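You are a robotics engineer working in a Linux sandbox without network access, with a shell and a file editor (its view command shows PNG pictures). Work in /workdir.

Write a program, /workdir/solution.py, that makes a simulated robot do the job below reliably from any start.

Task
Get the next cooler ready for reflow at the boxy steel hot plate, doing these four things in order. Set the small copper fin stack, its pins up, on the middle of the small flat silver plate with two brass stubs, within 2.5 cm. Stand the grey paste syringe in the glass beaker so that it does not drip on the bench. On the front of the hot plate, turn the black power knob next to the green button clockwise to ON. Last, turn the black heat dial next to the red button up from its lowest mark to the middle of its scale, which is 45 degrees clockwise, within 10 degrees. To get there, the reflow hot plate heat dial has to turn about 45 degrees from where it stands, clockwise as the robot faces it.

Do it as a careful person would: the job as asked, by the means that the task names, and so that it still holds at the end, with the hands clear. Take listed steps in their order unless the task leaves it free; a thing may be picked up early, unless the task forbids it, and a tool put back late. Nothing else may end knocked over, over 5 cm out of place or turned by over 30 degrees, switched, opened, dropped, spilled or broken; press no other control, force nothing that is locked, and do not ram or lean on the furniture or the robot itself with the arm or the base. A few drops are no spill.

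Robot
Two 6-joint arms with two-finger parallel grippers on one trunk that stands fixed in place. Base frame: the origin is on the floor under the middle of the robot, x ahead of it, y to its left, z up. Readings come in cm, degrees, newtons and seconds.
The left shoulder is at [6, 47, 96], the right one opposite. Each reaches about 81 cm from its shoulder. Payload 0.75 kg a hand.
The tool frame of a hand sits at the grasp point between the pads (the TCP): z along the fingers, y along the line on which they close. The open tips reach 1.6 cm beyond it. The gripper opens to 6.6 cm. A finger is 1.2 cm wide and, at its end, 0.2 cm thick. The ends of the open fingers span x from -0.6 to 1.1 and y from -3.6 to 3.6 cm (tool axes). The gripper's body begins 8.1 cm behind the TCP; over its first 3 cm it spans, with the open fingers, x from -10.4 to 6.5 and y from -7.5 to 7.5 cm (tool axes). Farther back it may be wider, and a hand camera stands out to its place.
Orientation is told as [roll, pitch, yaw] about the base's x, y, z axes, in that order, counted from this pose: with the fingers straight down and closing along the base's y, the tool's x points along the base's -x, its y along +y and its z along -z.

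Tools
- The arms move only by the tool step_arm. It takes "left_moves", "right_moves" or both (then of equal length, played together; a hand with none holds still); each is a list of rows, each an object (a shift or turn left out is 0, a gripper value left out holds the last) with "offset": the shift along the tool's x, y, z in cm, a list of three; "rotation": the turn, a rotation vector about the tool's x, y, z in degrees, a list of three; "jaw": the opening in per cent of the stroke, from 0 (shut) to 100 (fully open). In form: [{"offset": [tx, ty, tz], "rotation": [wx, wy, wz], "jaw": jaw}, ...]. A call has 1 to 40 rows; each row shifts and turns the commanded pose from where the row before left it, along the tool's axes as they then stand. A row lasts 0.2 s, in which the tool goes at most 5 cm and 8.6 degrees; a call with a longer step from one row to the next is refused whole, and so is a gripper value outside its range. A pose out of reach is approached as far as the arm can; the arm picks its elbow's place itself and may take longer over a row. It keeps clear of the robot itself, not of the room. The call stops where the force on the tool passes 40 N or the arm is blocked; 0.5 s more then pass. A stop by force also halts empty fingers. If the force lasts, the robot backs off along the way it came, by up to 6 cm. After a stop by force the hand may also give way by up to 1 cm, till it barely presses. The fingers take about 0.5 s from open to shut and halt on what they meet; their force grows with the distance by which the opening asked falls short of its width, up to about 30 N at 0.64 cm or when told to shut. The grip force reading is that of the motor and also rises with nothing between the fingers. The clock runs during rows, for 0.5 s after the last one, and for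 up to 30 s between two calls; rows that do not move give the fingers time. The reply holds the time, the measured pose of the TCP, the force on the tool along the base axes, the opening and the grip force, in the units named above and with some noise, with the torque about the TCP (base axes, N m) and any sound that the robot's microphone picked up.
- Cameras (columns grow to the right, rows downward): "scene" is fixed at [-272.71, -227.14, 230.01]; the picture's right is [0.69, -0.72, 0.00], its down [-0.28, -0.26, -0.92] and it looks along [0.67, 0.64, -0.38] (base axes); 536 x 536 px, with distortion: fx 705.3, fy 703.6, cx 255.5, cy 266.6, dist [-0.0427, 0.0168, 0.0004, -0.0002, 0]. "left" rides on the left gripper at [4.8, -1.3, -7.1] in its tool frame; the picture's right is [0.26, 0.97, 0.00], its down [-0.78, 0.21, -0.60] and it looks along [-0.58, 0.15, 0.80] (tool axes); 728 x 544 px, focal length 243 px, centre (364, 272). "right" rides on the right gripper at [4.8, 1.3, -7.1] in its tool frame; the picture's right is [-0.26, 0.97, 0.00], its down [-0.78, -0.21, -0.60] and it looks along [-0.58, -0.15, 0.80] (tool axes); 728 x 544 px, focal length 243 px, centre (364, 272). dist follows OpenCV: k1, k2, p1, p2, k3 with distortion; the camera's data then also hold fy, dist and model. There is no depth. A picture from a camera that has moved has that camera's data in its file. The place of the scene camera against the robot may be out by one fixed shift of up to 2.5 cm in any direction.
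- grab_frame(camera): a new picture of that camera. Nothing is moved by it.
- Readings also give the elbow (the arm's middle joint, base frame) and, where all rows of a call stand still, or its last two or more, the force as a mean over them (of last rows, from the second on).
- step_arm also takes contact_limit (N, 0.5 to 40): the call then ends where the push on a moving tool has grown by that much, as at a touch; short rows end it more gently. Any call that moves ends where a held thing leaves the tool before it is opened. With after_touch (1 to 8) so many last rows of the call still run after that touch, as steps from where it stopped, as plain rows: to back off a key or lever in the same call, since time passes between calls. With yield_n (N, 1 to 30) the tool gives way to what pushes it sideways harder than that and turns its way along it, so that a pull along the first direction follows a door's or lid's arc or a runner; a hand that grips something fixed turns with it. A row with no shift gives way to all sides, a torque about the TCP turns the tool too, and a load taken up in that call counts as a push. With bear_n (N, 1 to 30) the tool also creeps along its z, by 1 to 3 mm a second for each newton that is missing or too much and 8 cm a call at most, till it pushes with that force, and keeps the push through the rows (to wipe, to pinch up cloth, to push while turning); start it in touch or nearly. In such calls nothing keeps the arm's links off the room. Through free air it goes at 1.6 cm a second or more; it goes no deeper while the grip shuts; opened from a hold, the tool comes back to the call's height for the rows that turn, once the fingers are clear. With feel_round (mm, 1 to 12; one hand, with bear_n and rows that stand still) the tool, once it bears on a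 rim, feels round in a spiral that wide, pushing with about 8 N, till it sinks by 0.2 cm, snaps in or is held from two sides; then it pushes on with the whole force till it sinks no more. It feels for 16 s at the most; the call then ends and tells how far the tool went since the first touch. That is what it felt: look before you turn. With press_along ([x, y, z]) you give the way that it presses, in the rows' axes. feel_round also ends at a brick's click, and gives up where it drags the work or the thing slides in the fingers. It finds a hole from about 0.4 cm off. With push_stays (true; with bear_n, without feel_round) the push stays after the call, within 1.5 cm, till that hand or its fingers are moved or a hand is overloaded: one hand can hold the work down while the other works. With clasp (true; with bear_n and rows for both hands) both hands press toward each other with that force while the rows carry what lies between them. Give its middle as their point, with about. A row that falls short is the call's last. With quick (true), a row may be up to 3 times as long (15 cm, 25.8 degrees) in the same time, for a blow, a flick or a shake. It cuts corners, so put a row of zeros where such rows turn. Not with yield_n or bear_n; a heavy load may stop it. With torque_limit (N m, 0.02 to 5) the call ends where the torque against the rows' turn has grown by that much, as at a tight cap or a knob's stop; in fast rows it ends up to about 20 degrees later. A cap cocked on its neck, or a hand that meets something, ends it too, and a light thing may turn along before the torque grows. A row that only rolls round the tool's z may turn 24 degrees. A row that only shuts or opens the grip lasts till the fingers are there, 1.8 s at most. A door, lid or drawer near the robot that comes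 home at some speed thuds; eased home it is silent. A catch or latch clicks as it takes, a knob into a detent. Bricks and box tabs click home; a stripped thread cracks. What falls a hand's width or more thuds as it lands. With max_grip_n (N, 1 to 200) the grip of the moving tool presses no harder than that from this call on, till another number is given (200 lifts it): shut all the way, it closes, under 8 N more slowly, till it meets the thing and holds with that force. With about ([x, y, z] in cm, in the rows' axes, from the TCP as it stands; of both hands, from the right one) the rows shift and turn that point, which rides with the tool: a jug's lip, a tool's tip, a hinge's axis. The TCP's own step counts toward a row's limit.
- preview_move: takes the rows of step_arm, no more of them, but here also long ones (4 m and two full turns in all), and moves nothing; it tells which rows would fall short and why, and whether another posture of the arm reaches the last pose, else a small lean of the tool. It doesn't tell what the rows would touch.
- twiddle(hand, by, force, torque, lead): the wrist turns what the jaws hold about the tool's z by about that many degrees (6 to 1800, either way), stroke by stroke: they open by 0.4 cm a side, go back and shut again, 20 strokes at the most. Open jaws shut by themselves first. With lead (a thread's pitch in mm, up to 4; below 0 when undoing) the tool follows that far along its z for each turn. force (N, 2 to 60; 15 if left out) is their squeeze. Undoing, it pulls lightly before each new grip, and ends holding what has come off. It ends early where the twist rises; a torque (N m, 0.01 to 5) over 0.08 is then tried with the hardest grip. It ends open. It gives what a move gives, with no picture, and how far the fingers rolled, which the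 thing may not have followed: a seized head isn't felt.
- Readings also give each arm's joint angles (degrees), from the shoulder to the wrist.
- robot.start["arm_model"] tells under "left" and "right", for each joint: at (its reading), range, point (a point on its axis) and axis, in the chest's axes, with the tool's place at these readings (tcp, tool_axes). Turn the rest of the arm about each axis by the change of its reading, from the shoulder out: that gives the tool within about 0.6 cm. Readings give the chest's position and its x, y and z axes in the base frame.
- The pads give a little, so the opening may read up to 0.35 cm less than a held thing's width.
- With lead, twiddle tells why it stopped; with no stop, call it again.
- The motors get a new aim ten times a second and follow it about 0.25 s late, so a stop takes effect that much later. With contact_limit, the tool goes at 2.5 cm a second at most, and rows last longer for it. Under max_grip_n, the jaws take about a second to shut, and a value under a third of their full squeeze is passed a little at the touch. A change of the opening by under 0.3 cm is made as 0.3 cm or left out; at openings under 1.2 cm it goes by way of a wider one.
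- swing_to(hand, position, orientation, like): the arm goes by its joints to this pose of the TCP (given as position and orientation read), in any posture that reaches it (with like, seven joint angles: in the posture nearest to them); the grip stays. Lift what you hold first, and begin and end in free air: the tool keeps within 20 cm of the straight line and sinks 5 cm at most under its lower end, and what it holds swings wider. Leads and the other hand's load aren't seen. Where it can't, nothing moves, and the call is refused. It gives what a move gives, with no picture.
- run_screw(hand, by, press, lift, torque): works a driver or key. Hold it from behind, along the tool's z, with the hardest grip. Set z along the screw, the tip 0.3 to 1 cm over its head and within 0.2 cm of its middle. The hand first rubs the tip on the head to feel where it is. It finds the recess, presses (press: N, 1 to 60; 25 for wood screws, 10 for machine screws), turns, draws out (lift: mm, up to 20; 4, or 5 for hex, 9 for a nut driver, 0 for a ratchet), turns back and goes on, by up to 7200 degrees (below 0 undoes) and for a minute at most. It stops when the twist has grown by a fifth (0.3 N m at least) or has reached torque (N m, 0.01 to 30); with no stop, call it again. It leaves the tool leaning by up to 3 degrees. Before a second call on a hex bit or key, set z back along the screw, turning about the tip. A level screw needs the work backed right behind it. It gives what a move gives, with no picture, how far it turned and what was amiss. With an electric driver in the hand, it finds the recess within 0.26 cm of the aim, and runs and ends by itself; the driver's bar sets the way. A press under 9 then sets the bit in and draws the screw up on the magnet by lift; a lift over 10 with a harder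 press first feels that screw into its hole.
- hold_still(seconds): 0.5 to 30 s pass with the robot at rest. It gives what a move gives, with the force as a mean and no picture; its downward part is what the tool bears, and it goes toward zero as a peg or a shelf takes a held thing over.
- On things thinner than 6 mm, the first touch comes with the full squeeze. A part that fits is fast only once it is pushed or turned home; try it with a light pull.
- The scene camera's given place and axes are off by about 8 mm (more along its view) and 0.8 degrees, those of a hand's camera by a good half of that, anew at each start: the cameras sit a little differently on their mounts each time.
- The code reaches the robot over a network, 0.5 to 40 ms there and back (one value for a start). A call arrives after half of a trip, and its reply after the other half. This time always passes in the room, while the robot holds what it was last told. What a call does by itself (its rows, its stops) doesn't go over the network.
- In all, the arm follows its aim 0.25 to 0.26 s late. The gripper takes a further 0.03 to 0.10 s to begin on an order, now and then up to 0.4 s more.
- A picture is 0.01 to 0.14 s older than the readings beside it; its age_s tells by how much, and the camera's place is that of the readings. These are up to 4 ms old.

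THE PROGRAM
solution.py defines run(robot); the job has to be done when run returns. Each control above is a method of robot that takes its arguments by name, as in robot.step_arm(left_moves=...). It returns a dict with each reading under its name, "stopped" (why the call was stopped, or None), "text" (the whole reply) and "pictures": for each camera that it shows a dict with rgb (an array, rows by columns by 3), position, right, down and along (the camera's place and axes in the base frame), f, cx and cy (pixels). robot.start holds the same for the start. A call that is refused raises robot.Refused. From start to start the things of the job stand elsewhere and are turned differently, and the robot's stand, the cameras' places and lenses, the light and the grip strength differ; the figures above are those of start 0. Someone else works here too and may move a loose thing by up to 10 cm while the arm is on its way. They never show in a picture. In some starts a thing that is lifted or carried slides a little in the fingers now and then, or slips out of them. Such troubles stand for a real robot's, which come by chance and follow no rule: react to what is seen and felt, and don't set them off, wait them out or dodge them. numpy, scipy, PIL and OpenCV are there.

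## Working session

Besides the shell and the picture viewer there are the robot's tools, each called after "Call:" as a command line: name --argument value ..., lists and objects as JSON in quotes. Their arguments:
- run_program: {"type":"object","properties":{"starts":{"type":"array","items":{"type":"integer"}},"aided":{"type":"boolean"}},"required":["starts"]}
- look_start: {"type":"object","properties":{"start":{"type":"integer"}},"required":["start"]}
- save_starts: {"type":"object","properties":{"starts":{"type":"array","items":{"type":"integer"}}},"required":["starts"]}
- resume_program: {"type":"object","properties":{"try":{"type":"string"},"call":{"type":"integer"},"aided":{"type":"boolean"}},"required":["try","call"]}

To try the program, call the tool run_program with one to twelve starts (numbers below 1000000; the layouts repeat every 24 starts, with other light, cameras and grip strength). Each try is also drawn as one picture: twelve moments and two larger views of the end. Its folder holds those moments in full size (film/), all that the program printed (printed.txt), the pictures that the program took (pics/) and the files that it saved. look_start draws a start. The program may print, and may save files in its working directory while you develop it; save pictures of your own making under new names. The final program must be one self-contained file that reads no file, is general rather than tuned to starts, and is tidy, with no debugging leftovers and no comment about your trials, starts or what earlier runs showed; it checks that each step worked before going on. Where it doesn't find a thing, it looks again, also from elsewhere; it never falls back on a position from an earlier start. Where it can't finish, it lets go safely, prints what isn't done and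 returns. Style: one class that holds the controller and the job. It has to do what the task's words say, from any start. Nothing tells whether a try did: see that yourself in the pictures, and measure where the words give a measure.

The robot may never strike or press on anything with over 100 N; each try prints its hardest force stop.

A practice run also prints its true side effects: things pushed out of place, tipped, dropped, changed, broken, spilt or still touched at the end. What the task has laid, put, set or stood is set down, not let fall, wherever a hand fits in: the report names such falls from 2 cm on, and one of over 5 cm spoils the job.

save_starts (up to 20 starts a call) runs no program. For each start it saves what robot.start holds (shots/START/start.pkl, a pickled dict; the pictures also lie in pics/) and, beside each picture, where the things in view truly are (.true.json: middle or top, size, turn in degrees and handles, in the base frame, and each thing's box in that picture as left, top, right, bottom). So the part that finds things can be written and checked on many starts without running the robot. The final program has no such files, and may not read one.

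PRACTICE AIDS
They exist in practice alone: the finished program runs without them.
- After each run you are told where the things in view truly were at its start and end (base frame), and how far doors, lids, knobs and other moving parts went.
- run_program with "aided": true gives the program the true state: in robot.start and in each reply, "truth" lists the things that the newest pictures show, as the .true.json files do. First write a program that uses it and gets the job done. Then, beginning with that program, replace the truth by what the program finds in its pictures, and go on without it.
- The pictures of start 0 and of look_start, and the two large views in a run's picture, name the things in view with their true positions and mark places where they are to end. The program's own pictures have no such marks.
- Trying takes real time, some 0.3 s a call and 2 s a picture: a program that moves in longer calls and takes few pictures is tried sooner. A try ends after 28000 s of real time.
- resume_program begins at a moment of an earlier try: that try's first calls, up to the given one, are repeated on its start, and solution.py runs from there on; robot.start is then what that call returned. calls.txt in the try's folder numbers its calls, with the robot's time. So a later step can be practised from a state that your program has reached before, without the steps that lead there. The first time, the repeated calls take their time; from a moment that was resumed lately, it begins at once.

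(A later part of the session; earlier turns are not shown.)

```bash
cd /workdir; wc -l src/*.py; cat src/a_head.py src/b_model.py
```

```text
  116 src/a_head.py
  187 src/b_model.py
  230 src/c_calib.py
  132 src/d_find.py
  276 src/e_move.py
  251 src/f_stack.py
  101 src/g_syringe.py
  142 src/h_knob.py
 1435 total
"""Gets a cooler ready for reflow with two arms and their hand cameras.

Lengths are in cm, angles in degrees, poses are 4 x 4 matrices. The job is planned in the bench
frame: its origin lies on the bench under the middle of the hot plate's front panel, x runs into
the panel, y to the left and z up.
"""
from contextlib import suppress
from itertools import combinations_with_replacement, product, takewhile
from types import SimpleNamespace

import cv2
import numpy as np
from scipy import fft
from scipy.optimize import least_squares
from scipy.spatial.transform import Rotation

X, Y, Z = range(3)
inv = np.linalg.inv
norm = np.linalg.norm


def shift(x=0.0, y=0.0, z=0.0):
    pose = np.tile(np.eye(4), np.broadcast(x, y, z).shape + (1, 1))
    pose[..., X, 3], pose[..., Y, 3], pose[..., Z, 3] = x, y, z
    return pose


def turn(axis, degrees):
    angle = np.radians(degrees)
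    i, j = (axis + 1) % 3, (axis + 2) % 3
    pose = np.tile(np.eye(4), np.shape(angle) + (1, 1))
    pose[..., i, i] = pose[..., j, j] = np.cos(angle)
    pose[..., j, i], pose[..., i, j] = np.sin(angle), -np.sin(angle)
    return pose


def screw(vector):
    """The pose for a shift and a rotation vector."""
    pose = shift(*vector[:3])
    pose[:3, :3] = Rotation.from_rotvec(vector[3:], degrees=True).as_matrix()
    return pose


def unscrew(pose):
    return np.r_[pose[:3, 3], Rotation.from_matrix(pose[:3, :3]).as_rotvec(degrees=True)]


def lying(x, y, yaw, z=0.0):
    return shift(x, y, z) @ turn(Z, yaw)


def carry(pose, points):
    return np.asarray(points) @ np.swapaxes(pose[..., :3, :3], -1, -2) + pose[..., None, :3, 3]


def grid(*axes):
    return np.array(list(product(*axes)), float)


def disc(axis, level, size, centre=(0.0, 0.0), count=20):
    angle = np.linspace(0, 2 * np.pi, count, endpoint=False)
    return np.insert(size * np.c_[np.cos(angle), np.sin(angle)] + centre, axis, level, axis=1)


def arc(y, x):
    return np.degrees(np.arctan2(y, x))


def wrap(angle, period=360.0):
    return (angle + period / 2) % period - period / 2


# The arms.
SIDE = {"left": 1, "right": -1}
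OTHER = {"left": "right", "right": "left"}
SHOULDER = {hand: np.array([6.0, 47.0 * side, 96.0]) for hand, side in SIDE.items()}
UPPER_ARM, ELBOW_SET, FOREARM, HAND = 30.0, 5.96, 30.0, 19.97
JOINT_LOW = np.array([-120.0, -95.0, 31.0, -165.0, 14.0, -165.0])
JOINT_HIGH = np.array([120.0, 66.0, 165.0, 165.0, 120.0, 165.0])
DOWN = turn(Y, 180.0)
STROKE, TIP = 6.6, 1.6

# The shoulder gives so many degrees per N cm, and sags so many per cm of the arm's radius. To rise or to sink,
# its command has to lead by a fixed part and by a part that grows with the radius.
SHOULDER_GIVE, SAG = 0.0037, 0.022
SHOULDER_LEAD, LEAD_PER_CM = np.array([-0.2, 0.35]), np.array([-0.045, -0.013])

# How far the six joint readings and the shift and turn of a hand camera's mount may be out.
ARM_DOUBT = np.array([1.2, 1.2, 1.5, 3.0, 2.5, 3.0, 0.45, 0.45, 0.45, 0.3, 0.3, 0.3])


def links(hand, joints):
    """The frames of elbow, wrist and tool in the base frame."""
    q, sign = np.moveaxis(joints, -1, 0), -SIDE[hand]
    elbow = shift(*SHOULDER[hand]) @ turn(Z, sign * q[0]) @ turn(Y, q[1]) @ shift(ELBOW_SET, 0, UPPER_ARM)
    wrist = elbow @ turn(Y, q[2]) @ shift(z=FOREARM) @ turn(Z, sign * q[3])
    return elbow, wrist, wrist @ turn(Y, q[4]) @ turn(Z, sign * q[5]) @ shift(z=HAND)


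def radius(hand, joints):
    return norm((links(hand, joints)[2][:3, 3] - SHOULDER[hand])[:2])


def joints_for(hand, pose):
    """The joint angles for a tool pose in the base frame; past its reach the arm is straight."""
    x, y, z = np.moveaxis(pose[..., :3, 3] - HAND * pose[..., :3, Z] - SHOULDER[hand], -1, 0)
    upper, crook = np.hypot(UPPER_ARM, ELBOW_SET), arc(ELBOW_SET, UPPER_ARM)
    cosine = (x * x + y * y + z * z - upper ** 2 - FOREARM ** 2) / (2 * upper * FOREARM)
    bend = np.arccos(np.clip(cosine, -1, 1))
    lean = arc(np.hypot(x, y), z) - arc(FOREARM * np.sin(bend), upper + FOREARM * np.cos(bend)) - crook
    elbow, sign = np.degrees(bend) + crook, -SIDE[hand]
    rest = turn(Y, -lean - elbow) @ turn(Z, -arc(y, x)) @ pose
    return np.stack([sign * arc(y, x), lean, elbow, sign * arc(rest[..., 1, 2], rest[..., 0, 2]),
                     np.degrees(np.arccos(np.clip(rest[..., 2, 2], -1, 1))),
                     sign * arc(rest[..., 2, 1], -rest[..., 2, 0])], axis=-1)


def part(points, channel="grey", inside=1, grain=0.1):
    """A convex piece of an outline, true to within its grain; inside it is lighter (1), darker (-1) or either (0)."""
    return SimpleNamespace(points=np.vstack(points), channel=channel, inside=inside, grain=grain)


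# The hot plate.
GREEN, RED = np.array([-0.75, 2.23, 4.8]), np.array([-0.75, -3.4, 4.8])
BUTTON_WIDTH = 2.3
KNOBS = {"power knob": np.array([0.0, 9.8, 4.67]), "heat dial": np.array([0.0, -10.8, 5.85])}
HOT_PLATE = [
    part([grid([0.0], [-1.8, 8.78], [8.14, 10.81])], inside=-1, grain=0.0),
    part([grid([0.09], [-14.3, 14.3], [1.5, 11.62])], grain=0.0),
    part([grid([2.14], [-13.0, 13.05], [14.87]), grid([26.0], [-13.0, 13.05], [15.08])], inside=0, grain=0.0),
]
SKIRT = [part([disc(X, 0.0, 1.83, count=32), disc(X, -0.8, 1.46, count=32)], inside=-1, grain=0.04)]
POINTER = [part([grid([-2.47], [-0.15, 0.15], [0.26, 1.52])], grain=0.04)]


def block(half_length, half_width, bottom, top, middle=0.0):
    return grid([middle - half_length, middle + half_length], [-half_width, half_width], [bottom, top])


def shell(xs, ys, zs):
    """Points about 1.6 cm apart on the faces of a box."""
    points = grid(*(np.linspace(low, high, int((high - low) / 1.8) + 2) for low, high in (xs, ys, zs)))
    return points[((points == points.min(axis=0)) | (points == points.max(axis=0))).any(axis=1)]


def patch(x0, x1, y0, y1):
    return grid(np.arange(x0, x1 + 0.01, 0.1), np.arange(y0, y1 + 0.01, 0.1))


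def surround(x0, x1, half_width, gap):
    """The inside of a rectangle, followed by a strip beyond each of its sides."""
    w = half_width
    return [patch(x0, x1, -w, w), patch(x0, x1, w + gap, w + gap + 0.7), patch(x0, x1, -w - gap - 0.7, -w - gap),
            patch(x1 + gap, x1 + gap + 0.7, -w, w), patch(x0 - gap - 0.7, x0 - gap, -w, w)]


# The loose things: their outlines, and the patches at some level by which they are first spotted.
STACK, PLATE, SYRINGE, BEAKER = "fin stack", "cold plate", "syringe", "beaker"
STACK_HEIGHT, PLATE_HEIGHT, BARREL, RIM, RIM_HEIGHT = 2.3, 1.4, 0.9, 3.5, 9.45
THINGS = {
    STACK: SimpleNamespace(
        parts=[part([block(4.0, 3.0, 0.0, 0.3)], "copper"), part([block(3.5, 2.5, 0.3, STACK_HEIGHT)], "copper")],
        level=1.0, patches=surround(-3.7, 3.7, 2.7, 0.8), period=180.0, proof=0.5,
        width=5.0, jaw=STROKE, skin=shell((-4.0, 4.0), (-3.0, 3.0), (0.0, STACK_HEIGHT))),
    PLATE: SimpleNamespace(
        parts=[part([block(5.0, 3.5, PLATE_HEIGHT, PLATE_HEIGHT)])],
        level=PLATE_HEIGHT, patches=surround(-4.7, 4.7, 3.2, 0.7), period=180.0, proof=0.62),
    SYRINGE: SimpleNamespace(
        parts=[part([disc(X, -5.0, BARREL, (0, BARREL)), disc(X, 3.0, BARREL, (0, BARREL)), disc(X, 3.8, 0.25, (0, BARREL))]),
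               part([block(0.15, 1.5, 0.0, 1.8, -5.15)]),
               part([disc(X, 3.8, 0.2, (0, BARREL)), disc(X, 5.3, 0.2, (0, BARREL))])],
        level=1.0, patches=surround(-5.0, 3.4, 0.5, 0.8)[:3] + [patch(4.0, 5.3, 0.7, 1.3), patch(-6.8, -6.0, -1, 1)],
        period=360.0, proof=0.62, width=2 * BARREL, jaw=3.6,
        skin=np.vstack([disc(X, x, size, (0, BARREL), 8) for x, size in
                        zip((-5.3, -5.0, -3.4, -1.8, -0.2, 1.4, 3.0, 5.3), (1.5, *[BARREL] * 6, 0.2))])),
    BEAKER: SimpleNamespace(
        parts=[part([disc(Z, RIM_HEIGHT, RIM + 0.12, count=32)], "lines")],
        level=RIM_HEIGHT, patches=[disc(Z, 0, size, count=200)[:, :2] for size in (RIM, RIM - 0.7, RIM + 0.7)],
        period=0.01, proof=0.48),
}
UNCOVERED = 0.75  # the share of the plate's outline that shows with the stack on it
BULK = {STACK: (4.0, 3.0, STACK_HEIGHT / 2), PLATE: (5.5, 3.5, PLATE_HEIGHT / 2), SYRINGE: (5.3, 1.2, BARREL)}
CELL = 0.25
MAP_X, MAP_Y = np.arange(-36.0, 12.0, CELL), np.arange(-48.0, 48.0, CELL)
MAP = np.dstack(np.meshgrid(MAP_X, MAP_Y, [0.0], indexing="ij"))

# A finger, with y counted from its pad: its outline toward the camera, and its hull.
FINGER_EDGE = np.array([[-1.79, 0.43, -2.95], [-0.18, 0.0, 1.58], [0.82, 0.03, 1.64], [1.19, 1.11, -0.45]])
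FINGER = np.vstack([grid([-0.2, 0.85], [0.0, 0.2], [TIP]), grid([-1.1, 1.3], [0.2, 1.25], [-1.0]),
                    grid([-2.0, 1.9], [0.5, 2.1], [-3.5]), grid([-2.4, 2.9], [0.7, 2.5], [-5.2])])
KNUCKLE = grid([-2.4, 2.9], [0.0, 2.6], [-4.6, -7.0])


def fingers(points, width):
    return [(points + [0, width / 2, 0]) * [1, side, 1] for side in (1, -1)]


def finger_distance(points, width):
    """About how far points in the tool frame lie from the fingers."""
    x, y, z = points[..., X], abs(points[..., Y]) - width / 2, points[..., Z]
    sections = FINGER.reshape(-1, 4, 3)[::-1]
    (x0, y0), (x1, y1) = ([np.interp(z, sections[:, 0, Z], sections[:, corner, axis]) for axis in (X, Y)] for corner in (0, 3))
    return np.max([x0 - x, x - x1, y0 - y, y - y1, z - TIP], axis=0)


TIPS = shift(0.33, 0.0, TIP)
FINGER_SKIN = np.vstack([FINGER[:12] + share * (FINGER[4:] - FINGER[:12]) for share in (0.0, 0.33, 0.67)]
                        + [FINGER[12:], grid([-1.8, 2.0], [0.0, 2.5], [-6.8])])
BODY = np.vstack([shell((-1.5, 1.5), (-7.5, 7.5), (-9.3, -7.6)), shell((-3.6, 3.2), (-3.5, 3.5), (-13.0, -8.5)),
                  shell((-11.3, -6.3), (-2.3, 2.3), (-14.3, -9.3)), shell((4.0, 6.5), (-2.5, 2.5), (-9.5, -7.2))])


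def box_distance(points, pose, half):
    """How far points are from a box of some half sizes that stands on a pose."""
    into = inv(pose @ shift(z=half[Z]))
    beyond = abs(into[:3, :3] @ points.reshape(-1, 3).T + into[:3, 3:]) - np.c_[list(half)]
    return (norm(np.maximum(beyond, 0), axis=0) + np.minimum(beyond.max(axis=0), 0)).reshape(points.shape[:-1])


def pointing(azimuth, tilt, roll=0.0):
    """The tool turned so that it points by tilt from straight down toward azimuth, its camera underneath."""
    return turn(Z, azimuth) @ turn(Y, -np.asarray(tilt)) @ DOWN @ turn(Z, roll)


RUN_UP = 6.0
SYRINGE_END, FLANGE_HEIGHT, RELEASE_JAW = 5.3, 10.7, 4.0


def stack_grasps():
    """Grasps across the fins in the stack's frame, and what each costs for being slanted or off the middle."""
    flip, tilt, along = grid((0, 180), (-12, 0, 12, 24, 34, 44), (0.0, -1.0, -2.0)).T
    tips = shift(along, 0.0, 0.7 + 0.5 * abs(np.sin(np.radians(tilt))))
    return SimpleNamespace(poses=turn(Z, flip) @ tips @ pointing(0.0, tilt) @ inv(TIPS), costs=((tilt / 40) ** 2 + along ** 2) / 2)


def syringe_grasps():
    """Grasps across the barrel, best just below the flange. Each is a hold that leans about the barrel's axis."""
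    flip, slant, spare, lean = grid((1, -1), np.arange(-20, 41, 10), (0.0, 1.2, 3.2, 5.2), SYRINGE_LEANS).T
    along = np.minimum(-4.15 + spare + 1.6 * np.tan(np.radians(np.maximum(slant + 19, 0))), 2.2)
    holds = shift(along) @ pointing(90 + 90 * flip, -flip * slant) @ inv(TIPS)
    leaning = turn(X, lean) @ holds
    tips = carry(leaning, np.vstack(fingers(FINGER, THINGS[SYRINGE].jaw)))
    depths = shift(z=(tips[..., Z].min(axis=1) + BARREL) / -leaning[:, Z, Z])
    return SimpleNamespace(poses=shift(z=BARREL) @ leaning @ depths, holds=holds @ depths, near_flange=spare < 2.0,
                           costs=(slant / 40) ** 2 + (lean / 16) ** 2 + np.minimum(spare, 1.0))


SYRINGE_LEANS = (0, -12, 12, -22, 22, -30, 30)
GRASPS = {STACK: stack_grasps(), SYRINGE: syringe_grasps()}
KNOB_JAW = 4.0


def knob_holds():
    """Holds on the pointer's half of a knob's blade in the blade's frame, and what each costs for being skewed or steep."""
    skew, tilt, roll = grid(np.arange(-30, 31, 7.5), (15, 20, 25, 30, 40, 50, 60, 70, 80), (0, 180)).T
    holds = shift(-1.8, 0.0, 0.8) @ pointing(skew, tilt, roll) @ inv(TIPS) @ shift(z=0.5 + 0.5 * np.cos(np.radians(tilt)))
    front = carry(holds, np.vstack(fingers(FINGER[:4], 0.6 * KNOB_JAW)))[..., X].max(axis=1)
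    return shift(np.minimum(-1.3 - front, 0.0)) @ holds, (skew / 15) ** 2 + ((tilt - 65) / 35) ** 2 + roll / 180


KNOB_HOLDS, KNOB_HOLD_COSTS = knob_holds()


def blade(pivot, angle):
    """The frame of a knob's blade, z along its pointer, when it is turned by some angle from its lowest mark."""
    return shift(*pivot) @ turn(X, np.asarray(angle) - 45.0)


def knob_pushes(pivot, angles, attitudes):
    """For each angle and attitude, the pose in which the shut fingertips lie behind the pointer's end of the blade."""
    turns = turn(X, 45.0 - angles)[:, None] @ attitudes
    outline = np.linspace(FINGER[:4], FINGER[4:8], 14).reshape(-1, 3)
    x, y, z = np.moveaxis(carry(turns, np.vstack(fingers(outline, 0.0))), -1, 0)
    depth = -1.25 - x.max(axis=-1)
    beside = x + depth[..., None] > -2.3
    rise = 0.7 - np.where(beside, z, np.inf).min(axis=-1)
    side = 0.4 - np.where(beside & (z + rise[..., None] < 1.55), y, np.inf).min(axis=-1)
    return blade(pivot, angles)[:, None] @ shift(depth, side, rise) @ turns


def sample(image, pixels):
    pixels = pixels.astype(np.float32)
    return cv2.remap(image, pixels[..., 0], pixels[..., 1], cv2.INTER_LINEAR)


def seek_edge(image, free, pixels, normals, reach, inside):
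    """How far along each normal the best edge lies, and how strong it is (-1 where it is hidden)."""
    steps = np.arange(-reach - 1.5, reach + 1.6, 0.5)
    track = pixels[:, None] + steps[:, None] * normals[:, None]
    profile = sample(image, track)
    slope = profile[:, :-4] - profile[:, 4:]
    slope = slope * inside if inside else abs(slope)
    best = slope[:, 1:-1].argmax(axis=1) + 1
    before, peak, after = (slope[np.arange(len(best)), best + i] for i in (-1, 0, 1))
    seen = sample(free, track).min(axis=1) > 0.99
    offset = steps[best + 2] + 0.25 * np.clip((before - after) / np.minimum(before - 2 * peak + after, -1e-6), -1, 1)
    return offset, np.where(seen, np.maximum(peak, 0.0) * (peak >= np.maximum(before, after)), -1.0)


def soften(errors):
    """Residuals whose squares make a Cauchy loss."""
    return np.sign(errors) * np.sqrt(np.log1p(errors ** 2))
```

```bash
cd /workdir; cat src/c_calib.py src/d_find.py
```

```text
class Trouble(Exception):
    """A step of the job cannot be finished."""


class Slip(Exception):
    """What a hand carried has left its fingers."""


class Job:
    def __init__(self, robot):
        self.robot = robot
        self.reading = dict(robot.start)
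        self.views = []
        self.optics = {hand: robot.start["pictures"][hand] for hand in SIDE}
        self.mount = {hand: inv(self.read_pose(hand)) @ self.read_camera(self.optics[hand]) for hand in SIDE}
        self.hands = []
        self.errors = {hand: np.zeros(12) for hand in SIDE}
        self.finger_marks = {}
        self.stand = np.zeros(4)
        self.strain = {hand: np.zeros(6) for hand in SIDE}
        self.held = {hand: None for hand in SIDE}
        self.taken = None
        self.places = {}
        self.pivots = dict(KNOBS)
        self.flange = None
        self.slack = 4.0

    # Readings

    def read_pose(self, hand):
        roll, pitch, yaw = self.reading[f"{hand}_orientation"]
        return shift(*self.reading[f"{hand}_position"]) @ turn(Z, yaw) @ turn(Y, pitch) @ turn(X, roll) @ DOWN

    @staticmethod
    def read_camera(picture):
        pose = shift(*picture["position"])
        pose[:3, :3] = np.column_stack([picture["right"], picture["down"], picture["along"]])
        return pose

    def joints(self, hand):
        return joints_for(hand, self.read_pose(hand))

    def width(self, hand):
        return self.reading[f"{hand}_grip_width"]

    @property
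    def bench(self):
        x, y, z, yaw = self.stand
        return lying(x, y, yaw, z)

    def tool(self, hand, joints=None):
        """Where the tool truly is in the bench frame at these joint readings, or at the present ones."""
        joints = self.joints(hand) if joints is None else joints
        return inv(self.bench) @ links(hand, joints + self.errors[hand][:6])[2]

    def aim_for(self, hand, pose):
        """The joint readings at which the tool truly has this pose."""
        return joints_for(hand, self.bench @ pose) - self.errors[hand][:6]

    def follow(self, hand, poses):
        """The same for a series of poses from the present one on, with no joint going the long way round."""
        return list(np.unwrap([self.joints(hand), *self.aim_for(hand, np.array(poses))], period=360.0, axis=0)[1:])

    def lens(self, hand):
        return self.mount[hand] @ screw(self.errors[hand][6:])

    def camera(self, view):
        return self.tool(view.hand, view.joints) @ self.lens(view.hand)

    def project(self, hand, camera, points):
        """The pixels at which a hand's camera sees points; its pose is given in their frame."""
        local, optics = carry(inv(camera), points), self.optics[hand]
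        return local[..., :2] / np.maximum(local[..., 2:], 0.3) * optics["f"] + [optics["cx"] - 0.5, optics["cy"] - 0.5]

    # Pictures and calibration

    def snap(self, hand):
        picture = self.robot.grab_frame(camera=hand)["pictures"][hand]
        colour = cv2.GaussianBlur(np.asarray(picture["rgb"], np.float32), (0, 0), 0.7)
        view = SimpleNamespace(hand=hand, joints=self.joints(hand), marks=np.zeros((0, 6)), free=self.free_pixels(hand),
                               colour=colour.astype(np.uint8), grey=np.log(colour.mean(axis=2) + 25.0))
        tint = np.median((colour / (colour.mean(axis=2, keepdims=True) + 1.0))[::4, ::4][view.free[::4, ::4] > 0], axis=0)
        red, green, blue = np.moveaxis(colour / tint, 2, 0)
        view.copper = np.clip(np.minimum(red - (green + blue) / 2, 3 * (red - green) - 1.5 * np.maximum(green - blue, 0)) / (red + 30.0), 0.0, 0.25) * 2
        view.lines = np.minimum(cv2.morphologyEx(view.grey, cv2.MORPH_BLACKHAT, np.ones((9, 9), np.uint8)), 0.35)
        self.views.append(view)
        return view

    def forget_pictures(self):
        """Keeps of the views so far only what the calibration needs."""
        self.views = [SimpleNamespace(hand=view.hand, joints=view.joints, marks=view.marks) for view in self.views]

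    def free_pixels(self, hand, with_load=True):
        """The mask of the pixels that the fingers and their load leave free."""
        hidden = np.zeros(np.shape(self.optics[hand]["rgb"])[:2], np.uint8)
        load = [self.held[hand]] if with_load and self.held[hand] is not None else []
        for points in fingers(FINGER, self.width(hand)) + fingers(KNUCKLE, self.width(hand)) + load:
            cv2.fillConvexPoly(hidden, cv2.convexHull(self.project(hand, self.lens(hand), points).astype(np.int32)), 1)
        return 1.0 - cv2.dilate(hidden, np.ones((9, 9), np.uint8)).astype(np.float32)

    def find_buttons(self, view):
        """The pixels of the green and the red button and the bench origin that they imply, or None."""
        red, green, blue = np.moveaxis(view.colour, 2, 0) + 0.5
        camera, optics = self.bench @ self.camera(view), self.optics[view.hand]
        blobs = []
        for tinted in (green - np.maximum(red, blue) > 0.2 * (green + 25), red - np.maximum(green, blue) > 0.5 * (red + 25)):
            _, _, stats, centres = cv2.connectedComponentsWithStats(tinted.astype(np.uint8))
            blobs.append([(centre, area) for centre, (_, _, w, h, area) in zip(centres[1:], stats[1:])
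                          if area > 25 and area > 0.55 * w * h and max(w, h) < 2.2 * min(w, h)])
        best, least = None, 1.0
        for pair in product(*blobs):
            pixels, areas = (np.array(values) for values in zip(*pair))
            rays = np.c_[(pixels - [optics["cx"], optics["cy"]]) / optics["f"], np.ones(2)] @ camera[:3, :3].T
            depths = np.linalg.lstsq((rays * [[1], [-1]]).T, GREEN - RED, rcond=None)[0]
            depth = depths.mean()
            if not 10 < depth < 80:
                continue
            sizes = np.sqrt(areas * 4 / np.pi / norm(rays, axis=1)) * depth / optics["f"] / BUTTON_WIDTH
            misfit = norm(depths[0] * rays[0] - depths[1] * rays[1] - GREEN + RED) / 1.5 + abs(np.log(sizes / 0.85)).max()
            if misfit < least:
                best, least = (pixels, camera[:3, 3] + depth * rays[0] - GREEN), misfit
        return best

    def mark_fingers(self, hand):
        """Fits the camera's place on the hand to the outline of the open fingers."""
        views = [view for view in self.views if view.hand == hand]
        image = np.clip(np.max([view.grey for view in views], axis=0), np.log(60), np.log(150))
        shares = np.linspace(0.12, 0.88, 8)[:, None]
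        points, normals = [], []
        for corners in fingers(FINGER_EDGE, self.width(hand)):
            pixels = self.project(hand, self.mount[hand], corners)
            for i in range(3):
                normal = (pixels[i + 1] - pixels[i])[::-1] * [-1, 1]
                points += list(corners[i] + shares * (corners[i + 1] - corners[i]))
                normals += [normal / norm(normal) * np.sign(normal @ (pixels[i] - pixels.mean(axis=0)))] * len(shares)
        points, normals = np.array(points), np.array(normals)
        tries = grid(*[np.arange(-1.5, 1.6, 0.2)] * 3)
        pixels = self.project(hand, self.mount[hand] @ shift(*tries.T), points)
        contrast = np.clip(sample(image, pixels + 4 * normals) - sample(image, pixels - 4 * normals), -0.4, 0.4)
        self.errors[hand][6:9] = tries[np.argmax(contrast.sum(axis=1) - 0.1 * (tries ** 2).sum(axis=1))]
        for reach in (10, 6, 4, 3):
            pixels = self.project(hand, self.lens(hand), points)
            offset, strength = seek_edge(image, np.ones_like(image), pixels, normals, reach, -1)
            self.finger_marks[hand] = np.c_[points, normals, (pixels * normals).sum(axis=1) + offset][strength > 0.06]
            self.adjust(reach / 3)
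        for view in views:
            view.free = self.free_pixels(hand)

    def trace(self, view, parts, pose, reach):
        """Seeks the outline of a thing in a view.

        Gives for each outline point a mark (the point in the thing's frame, the edge's normal
        in the picture and its level along that normal), how far off the edge lay, and its strength.
        """
        camera = inv(pose) @ self.camera(view)
        shapes = [(piece, self.project(view.hand, camera, piece.points).astype(np.float32)) for piece in parts
                  if carry(inv(camera), piece.points)[:, Z].min() > 1.0]
        found = [np.zeros((0, 8))]
        for piece, pixels in shapes:
            ring = cv2.convexHull(pixels, returnPoints=False).ravel()
            starts, ends = pixels[ring], pixels[np.roll(ring, -1)]
            lengths = norm(ends - starts, axis=1)
            run = np.r_[0, np.cumsum(lengths)]
            count = int(np.clip(run[-1] / 4, 8, 70))
            marks = (np.arange(count) + 0.5) * run[-1] / count
            edge = np.searchsorted(run, marks) - 1
            share = ((marks - run[edge]) / lengths[edge])[:, None]
            points = piece.points[ring[edge]] * (1 - share) + piece.points[np.roll(ring, -1)[edge]] * share
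            normals = (ends - starts)[edge, ::-1] * [1, -1] / lengths[edge, None]
            spots = self.project(view.hand, camera, points)
            zoom = np.maximum(piece.grain * self.optics[view.hand]["f"] / carry(inv(camera), points)[:, Z:], 1.0)
            offset, strength = seek_edge(getattr(view, piece.channel), view.free, spots, normals * zoom, reach, piece.inside)
            outer = np.ones(count, bool)
            for other, corners in shapes:
                if other is not piece and other.inside == piece.inside:
                    hull = cv2.convexHull(corners)
                    outer &= [cv2.pointPolygonTest(hull, tuple(spot), True) < -1.0 for spot in spots]
            marks = np.c_[points, normals / zoom, (spots * normals / zoom).sum(axis=1) + offset, offset, strength]
            found.append(marks[outer])
        return np.vstack(found)

    def adjust(self, scale):
        """Fits the joint offsets, the camera mounts and the bench frame to all marks."""
        groups = []
        for hand in SIDE:
            views = [view for view in self.views if view.hand == hand]
            if views:
                groups.append((hand, np.array([view.joints for view in views]),
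                               np.repeat(np.arange(len(views)), [len(view.marks) for view in views]),
                               np.vstack([view.marks for view in views])))
        before = self.stand.copy()

        def misses(hand, cameras, marks):
            pixels = self.project(hand, cameras, marks[:, None, :3])[:, 0]
            return (pixels * marks[:, 3:5]).sum(axis=1) - marks[:, 5]

        def residuals(values):
            self.errors, self.stand = {"left": values[:12], "right": values[12:24]}, values[24:]
            errors = []
            for hand, joints, owners, marks in groups:
                errors.append(misses(hand, (self.tool(hand, joints) @ self.lens(hand))[owners], marks))
                if hand in self.finger_marks:
                    errors.append(misses(hand, self.lens(hand), self.finger_marks[hand]))
            return np.r_[soften(np.concatenate(errors) / scale), values[:24] / np.tile(ARM_DOUBT, 2),
                         (values[24:27] - before[:3]) / 30.0, values[27] / 5.0]

        residuals(least_squares(residuals, np.r_[self.errors["left"], self.errors["right"], self.stand],
                                method="lm", x_scale=1.0, ftol=1e-4, max_nfev=600).x)

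    def align(self, views, reaches):
        """Refines the calibration with the edges of the hot plate in these views."""
        for reach in reaches:
            for view in views:
                marks = self.trace(view, HOT_PLATE, np.eye(4), reach)
                view.marks = marks[marks[:, 7] > 0.06, :6]
            self.adjust(max(reach / 4, 0.6))

    def calibrate(self):
        sightings = [(view, self.find_buttons(view)) for view in self.views]
        sightings = [(view, found) for view, found in sightings if found]
        self.stand[:3] = np.median([found[1] for _, found in sightings], axis=0)
        for hand in self.hands:
            self.mark_fingers(hand)
        for view, (pixels, _) in sightings:
            view.marks = np.tile(np.c_[np.repeat([GREEN, RED], 2, axis=0), np.tile(np.eye(2), (2, 1)), pixels.ravel()], (4, 1))
        for scale in (20.0, 5.0, 2.0):
            self.adjust(scale)
        self.align(self.views, (10, 7, 5, 3, 2))

    # Finding the loose things

    def overhead(self, views, channel, level):
        """A map of one channel at a level above the bench, against its background; unseen cells are NaN."""
        layers = []
        for view in views:
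            pixels = self.project(view.hand, self.camera(view), MAP + [0, 0, level])
            layer = np.where(sample(view.free, pixels) > 0.99, sample(getattr(view, channel), pixels), np.nan)
            if np.isfinite(layer).any():
                layers.append(layer - np.nanmedian(layer))
        layers = np.sort(layers + [np.full(MAP.shape[:2], np.nan)], axis=0)
        counts = np.isfinite(layers).sum(axis=0)[None]
        return np.mean([np.take_along_axis(layers, rank, 0)[0] for rank in (np.maximum(counts - 1, 0) // 2, counts // 2)], axis=0)

    def spot(self, name, views, height, within):
        """The likeliest few places (x, y, yaw) of a thing, within some distance of its last place."""
        thing = THINGS[name]
        chart = self.overhead(views, thing.parts[0].channel, thing.level + height)
        spectrum = fft.rfft2(np.clip(np.nan_to_num(chart), -0.1, 0.45).astype(np.float32))
        yaws, scores = np.arange(0.0, thing.period, 10.0), []
        for yaw in yaws:
            means = []
            for points in thing.patches:
                kernel = np.zeros(chart.shape, np.float32)
                np.add.at(kernel, tuple(np.rint(-turn(Z, yaw)[:2, :2] @ points.T / CELL).astype(int)), 1 / len(points))
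                means.append(fft.irfft2(spectrum * fft.rfft2(kernel)))
            scores.append(means[0] - (np.max(means[1:], axis=0) + np.mean(means[1:], axis=0)) / 2)
        scores = np.array(scores)
        scores[:, (MAP[..., X] > -1.0) & (abs(MAP[..., Y]) < 16.0) | (MAP[..., X] < -30.0) | (abs(MAP[..., Y]) > 40.0)] = -1.0
        if name in self.places:
            scores[:, norm(MAP[..., :2] - self.places[name][:2], axis=-1) > within] = -1.0
        places = []
        for _ in range(5):
            k, i, j = np.unravel_index(scores.argmax(), scores.shape)
            places.append(np.array([MAP_X[i], MAP_Y[j], yaws[k]]))
            near = np.hypot(MAP[..., X] - MAP_X[i], MAP[..., Y] - MAP_Y[j]) < 3.0
            scores[(abs(wrap(yaws - yaws[k], thing.period)) < 55)[:, None, None] & near] = -1.0
        return places

    def fit(self, parts, views, pose_of, values, doubt, reaches=(9, 6, 4, 2)):
        """Fits the values that pose a thing to its edges; also gives the share of its outline that was met."""
        cameras = [self.camera(view) for view in views]
        for reach in reaches:
            marks = [self.trace(view, parts, pose_of(values), reach) for view in views]
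            strong = [found[found[:, 7] > 0.04] for found in marks]

            def misses(trial):
                return np.concatenate([(self.project(view.hand, camera, carry(pose_of(trial), found[:, :3])) * found[:, 3:5]).sum(axis=1)
                                       - found[:, 5] for camera, view, found in zip(cameras, views, strong)])

            values = least_squares(lambda trial, start=values: np.r_[soften(misses(trial) / max(reach / 3, 1.0)),
                                                                     (trial - start) / doubt],
                                   values, method="lm", x_scale=1.0, ftol=1e-3).x
        seen = sum((found[:, 7] >= 0).sum() for found in marks)
        return values, (abs(misses(values)) < 1.5).sum() / max(seen, 0.75 * max(map(len, marks)), 20)

    def level(self, name, place):
        """The height of what a thing rests on at some place."""
        if name != STACK or PLATE not in self.places:
            return 0.0
        x, y, _ = carry(inv(lying(*self.places[PLATE])), [[*place[:2], 0.0]])[0]
        return PLATE_HEIGHT if abs(x) < 5.0 and abs(y) < 3.5 else 0.0

    def find(self, name, views, within):
        """The place (x, y, yaw, z) of a thing in these views, or None. In doubt, it is where it was."""
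        def tried(start):
            level = self.level(name, start)
            place, share = self.fit(thing.parts, views, lambda values: lying(*values, level), start, [1.0, 1.0, 10.0])
            return share, np.r_[place, level]

        thing = THINGS[name]
        fits = [tried(place) for level in ((0.0, PLATE_HEIGHT) if name == STACK else (0.0,))
                for place in self.spot(name, views, level, within) if self.level(name, place) == level]
        if name in self.places:
            share, place = tried(self.places[name][:3])
            if name == PLATE and STACK in self.places and self.places[STACK][3] > 0:
                share /= UNCOVERED
            fits.append((share + 0.15 * (share > thing.proof), place))
        self.last_fits = fits
        share, place = max(fits, key=lambda result: result[0])
        return place if share > thing.proof else None

    def find_flange(self, views):
        """Where the syringe's white flange stands over the beaker's rim in all these views, or None."""
        azimuth, aside = grid(np.arange(0, 360, 10), np.arange(1.0, 3.3, 0.4)).T
        spots = lying(*self.places[BEAKER][:2], azimuth) @ shift(aside, 0.0, FLANGE_HEIGHT)
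        contrasts = []
        for view in views:
            middle, round_it = (self.project(view.hand, self.camera(view), carry(spots, disc(Z, 0.0, size))) for size in (0.55, 2.2))
            contrast = np.quantile(sample(view.grey, middle), 0.25, axis=1) - np.median(sample(view.grey, round_it), axis=1)
            contrasts.append(np.where(sample(view.free, middle).min(axis=1) > 0.99, contrast, np.nan))
        contrast = np.nan_to_num(np.min(contrasts, axis=0))
        self.last_contrast = contrast.max()
        return spots[contrast.argmax(), :3, 3] if contrast.max() > 0.25 else None

    def find_hold(self, hand, views, hold):
        """The tool's pose on the held syringe by the two edges of its barrel, or None if it has not slid from this hold."""
        slides = grid(np.arange(-0.6, 2.1, 0.2), np.arange(-30, 16, 3), np.arange(-0.15, 0.16, 0.03), np.arange(-2, 2.1, 0.5))
        depth, pitch, aside, yaw = slides.T
        pads, lens, free = TIPS @ shift(z=-0.8), self.lens(hand), self.free_pixels(hand, with_load=False)
        poses = pads @ shift(0.0, aside, depth) @ turn(Y, pitch) @ turn(Z, yaw) @ inv(hold @ pads)
        axes = carry(poses, grid(np.linspace(-3.0, 2.8, 20), [0.0], [0.0]))
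        across = np.cross(poses[:, :3, X], lens[:3, 3] - poses[:, :3, 3])[:, None]
        scores = -0.1 * ((slides / [1.0, 15.0, 0.18, 2.4]) ** 2).sum(axis=1)
        for side, view in product((across, -across), views):
            inner, outer = (self.project(hand, lens, axes + size * side / norm(side, axis=2, keepdims=True))
                            for size in (BARREL - 0.03, BARREL + 0.03))
            contrast = (sample(view.grey, inner) - sample(view.grey, outer)) * (sample(free, outer) > 0.99)
            contrast = np.minimum(abs(contrast.reshape(len(poses), -1, 4).mean(axis=2)), 0.2)
            scores += np.log1p(contrast / 0.03).mean(axis=1) / len(views)
        unmoved = scores[(abs(depth) < 0.5) & (abs(pitch) < 5)].max()
        self.last_slide = slides[scores.argmax()], scores.max(), unmoved
        return inv(poses[scores.argmax()]) if scores.max() > unmoved + 0.3 else None

    def find_pointer(self, name, view):
        """The angle of a knob in a view, or None. Also corrects the place of its pivot."""
        across = self.camera(view)[:3, :2]

        def pose_of(values):
            return blade(KNOBS[name] + across @ values[:2], values[2])

        skirt, _ = self.fit(SKIRT, [view], pose_of, np.zeros(3), [0.5, 0.5, 1.0], (8, 5, 3))
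        tries = skirt + grid((-0.12, 0.0, 0.12), (-0.12, 0.0, 0.12), np.arange(-9, 100, 3))
        lines = carry(np.array([pose_of(trial) for trial in tries]), grid([-2.47], (-0.28, 0.0, 0.28), np.linspace(0.4, 1.4, 6)))
        left, middle, right = sample(view.grey, self.project(view.hand, self.camera(view), lines)).reshape(-1, 3, 6).transpose(1, 0, 2)
        contrast = np.quantile(middle - np.maximum(left, right), 0.3, axis=1)
        values, share = self.fit(POINTER, [view], pose_of, tries[contrast.argmax()], [0.3, 0.3, 6.0], (3, 2, 2))
        self.last_pointer = contrast.max(), share, values, skirt[:2]
        if contrast.max() < 0.25 or share < 0.35 or norm(values[:2] - skirt[:2]) > 0.4:
            return None
        self.pivots[name] = pose_of((values + skirt) / 2)[:3, 3]
        return values[2]
```

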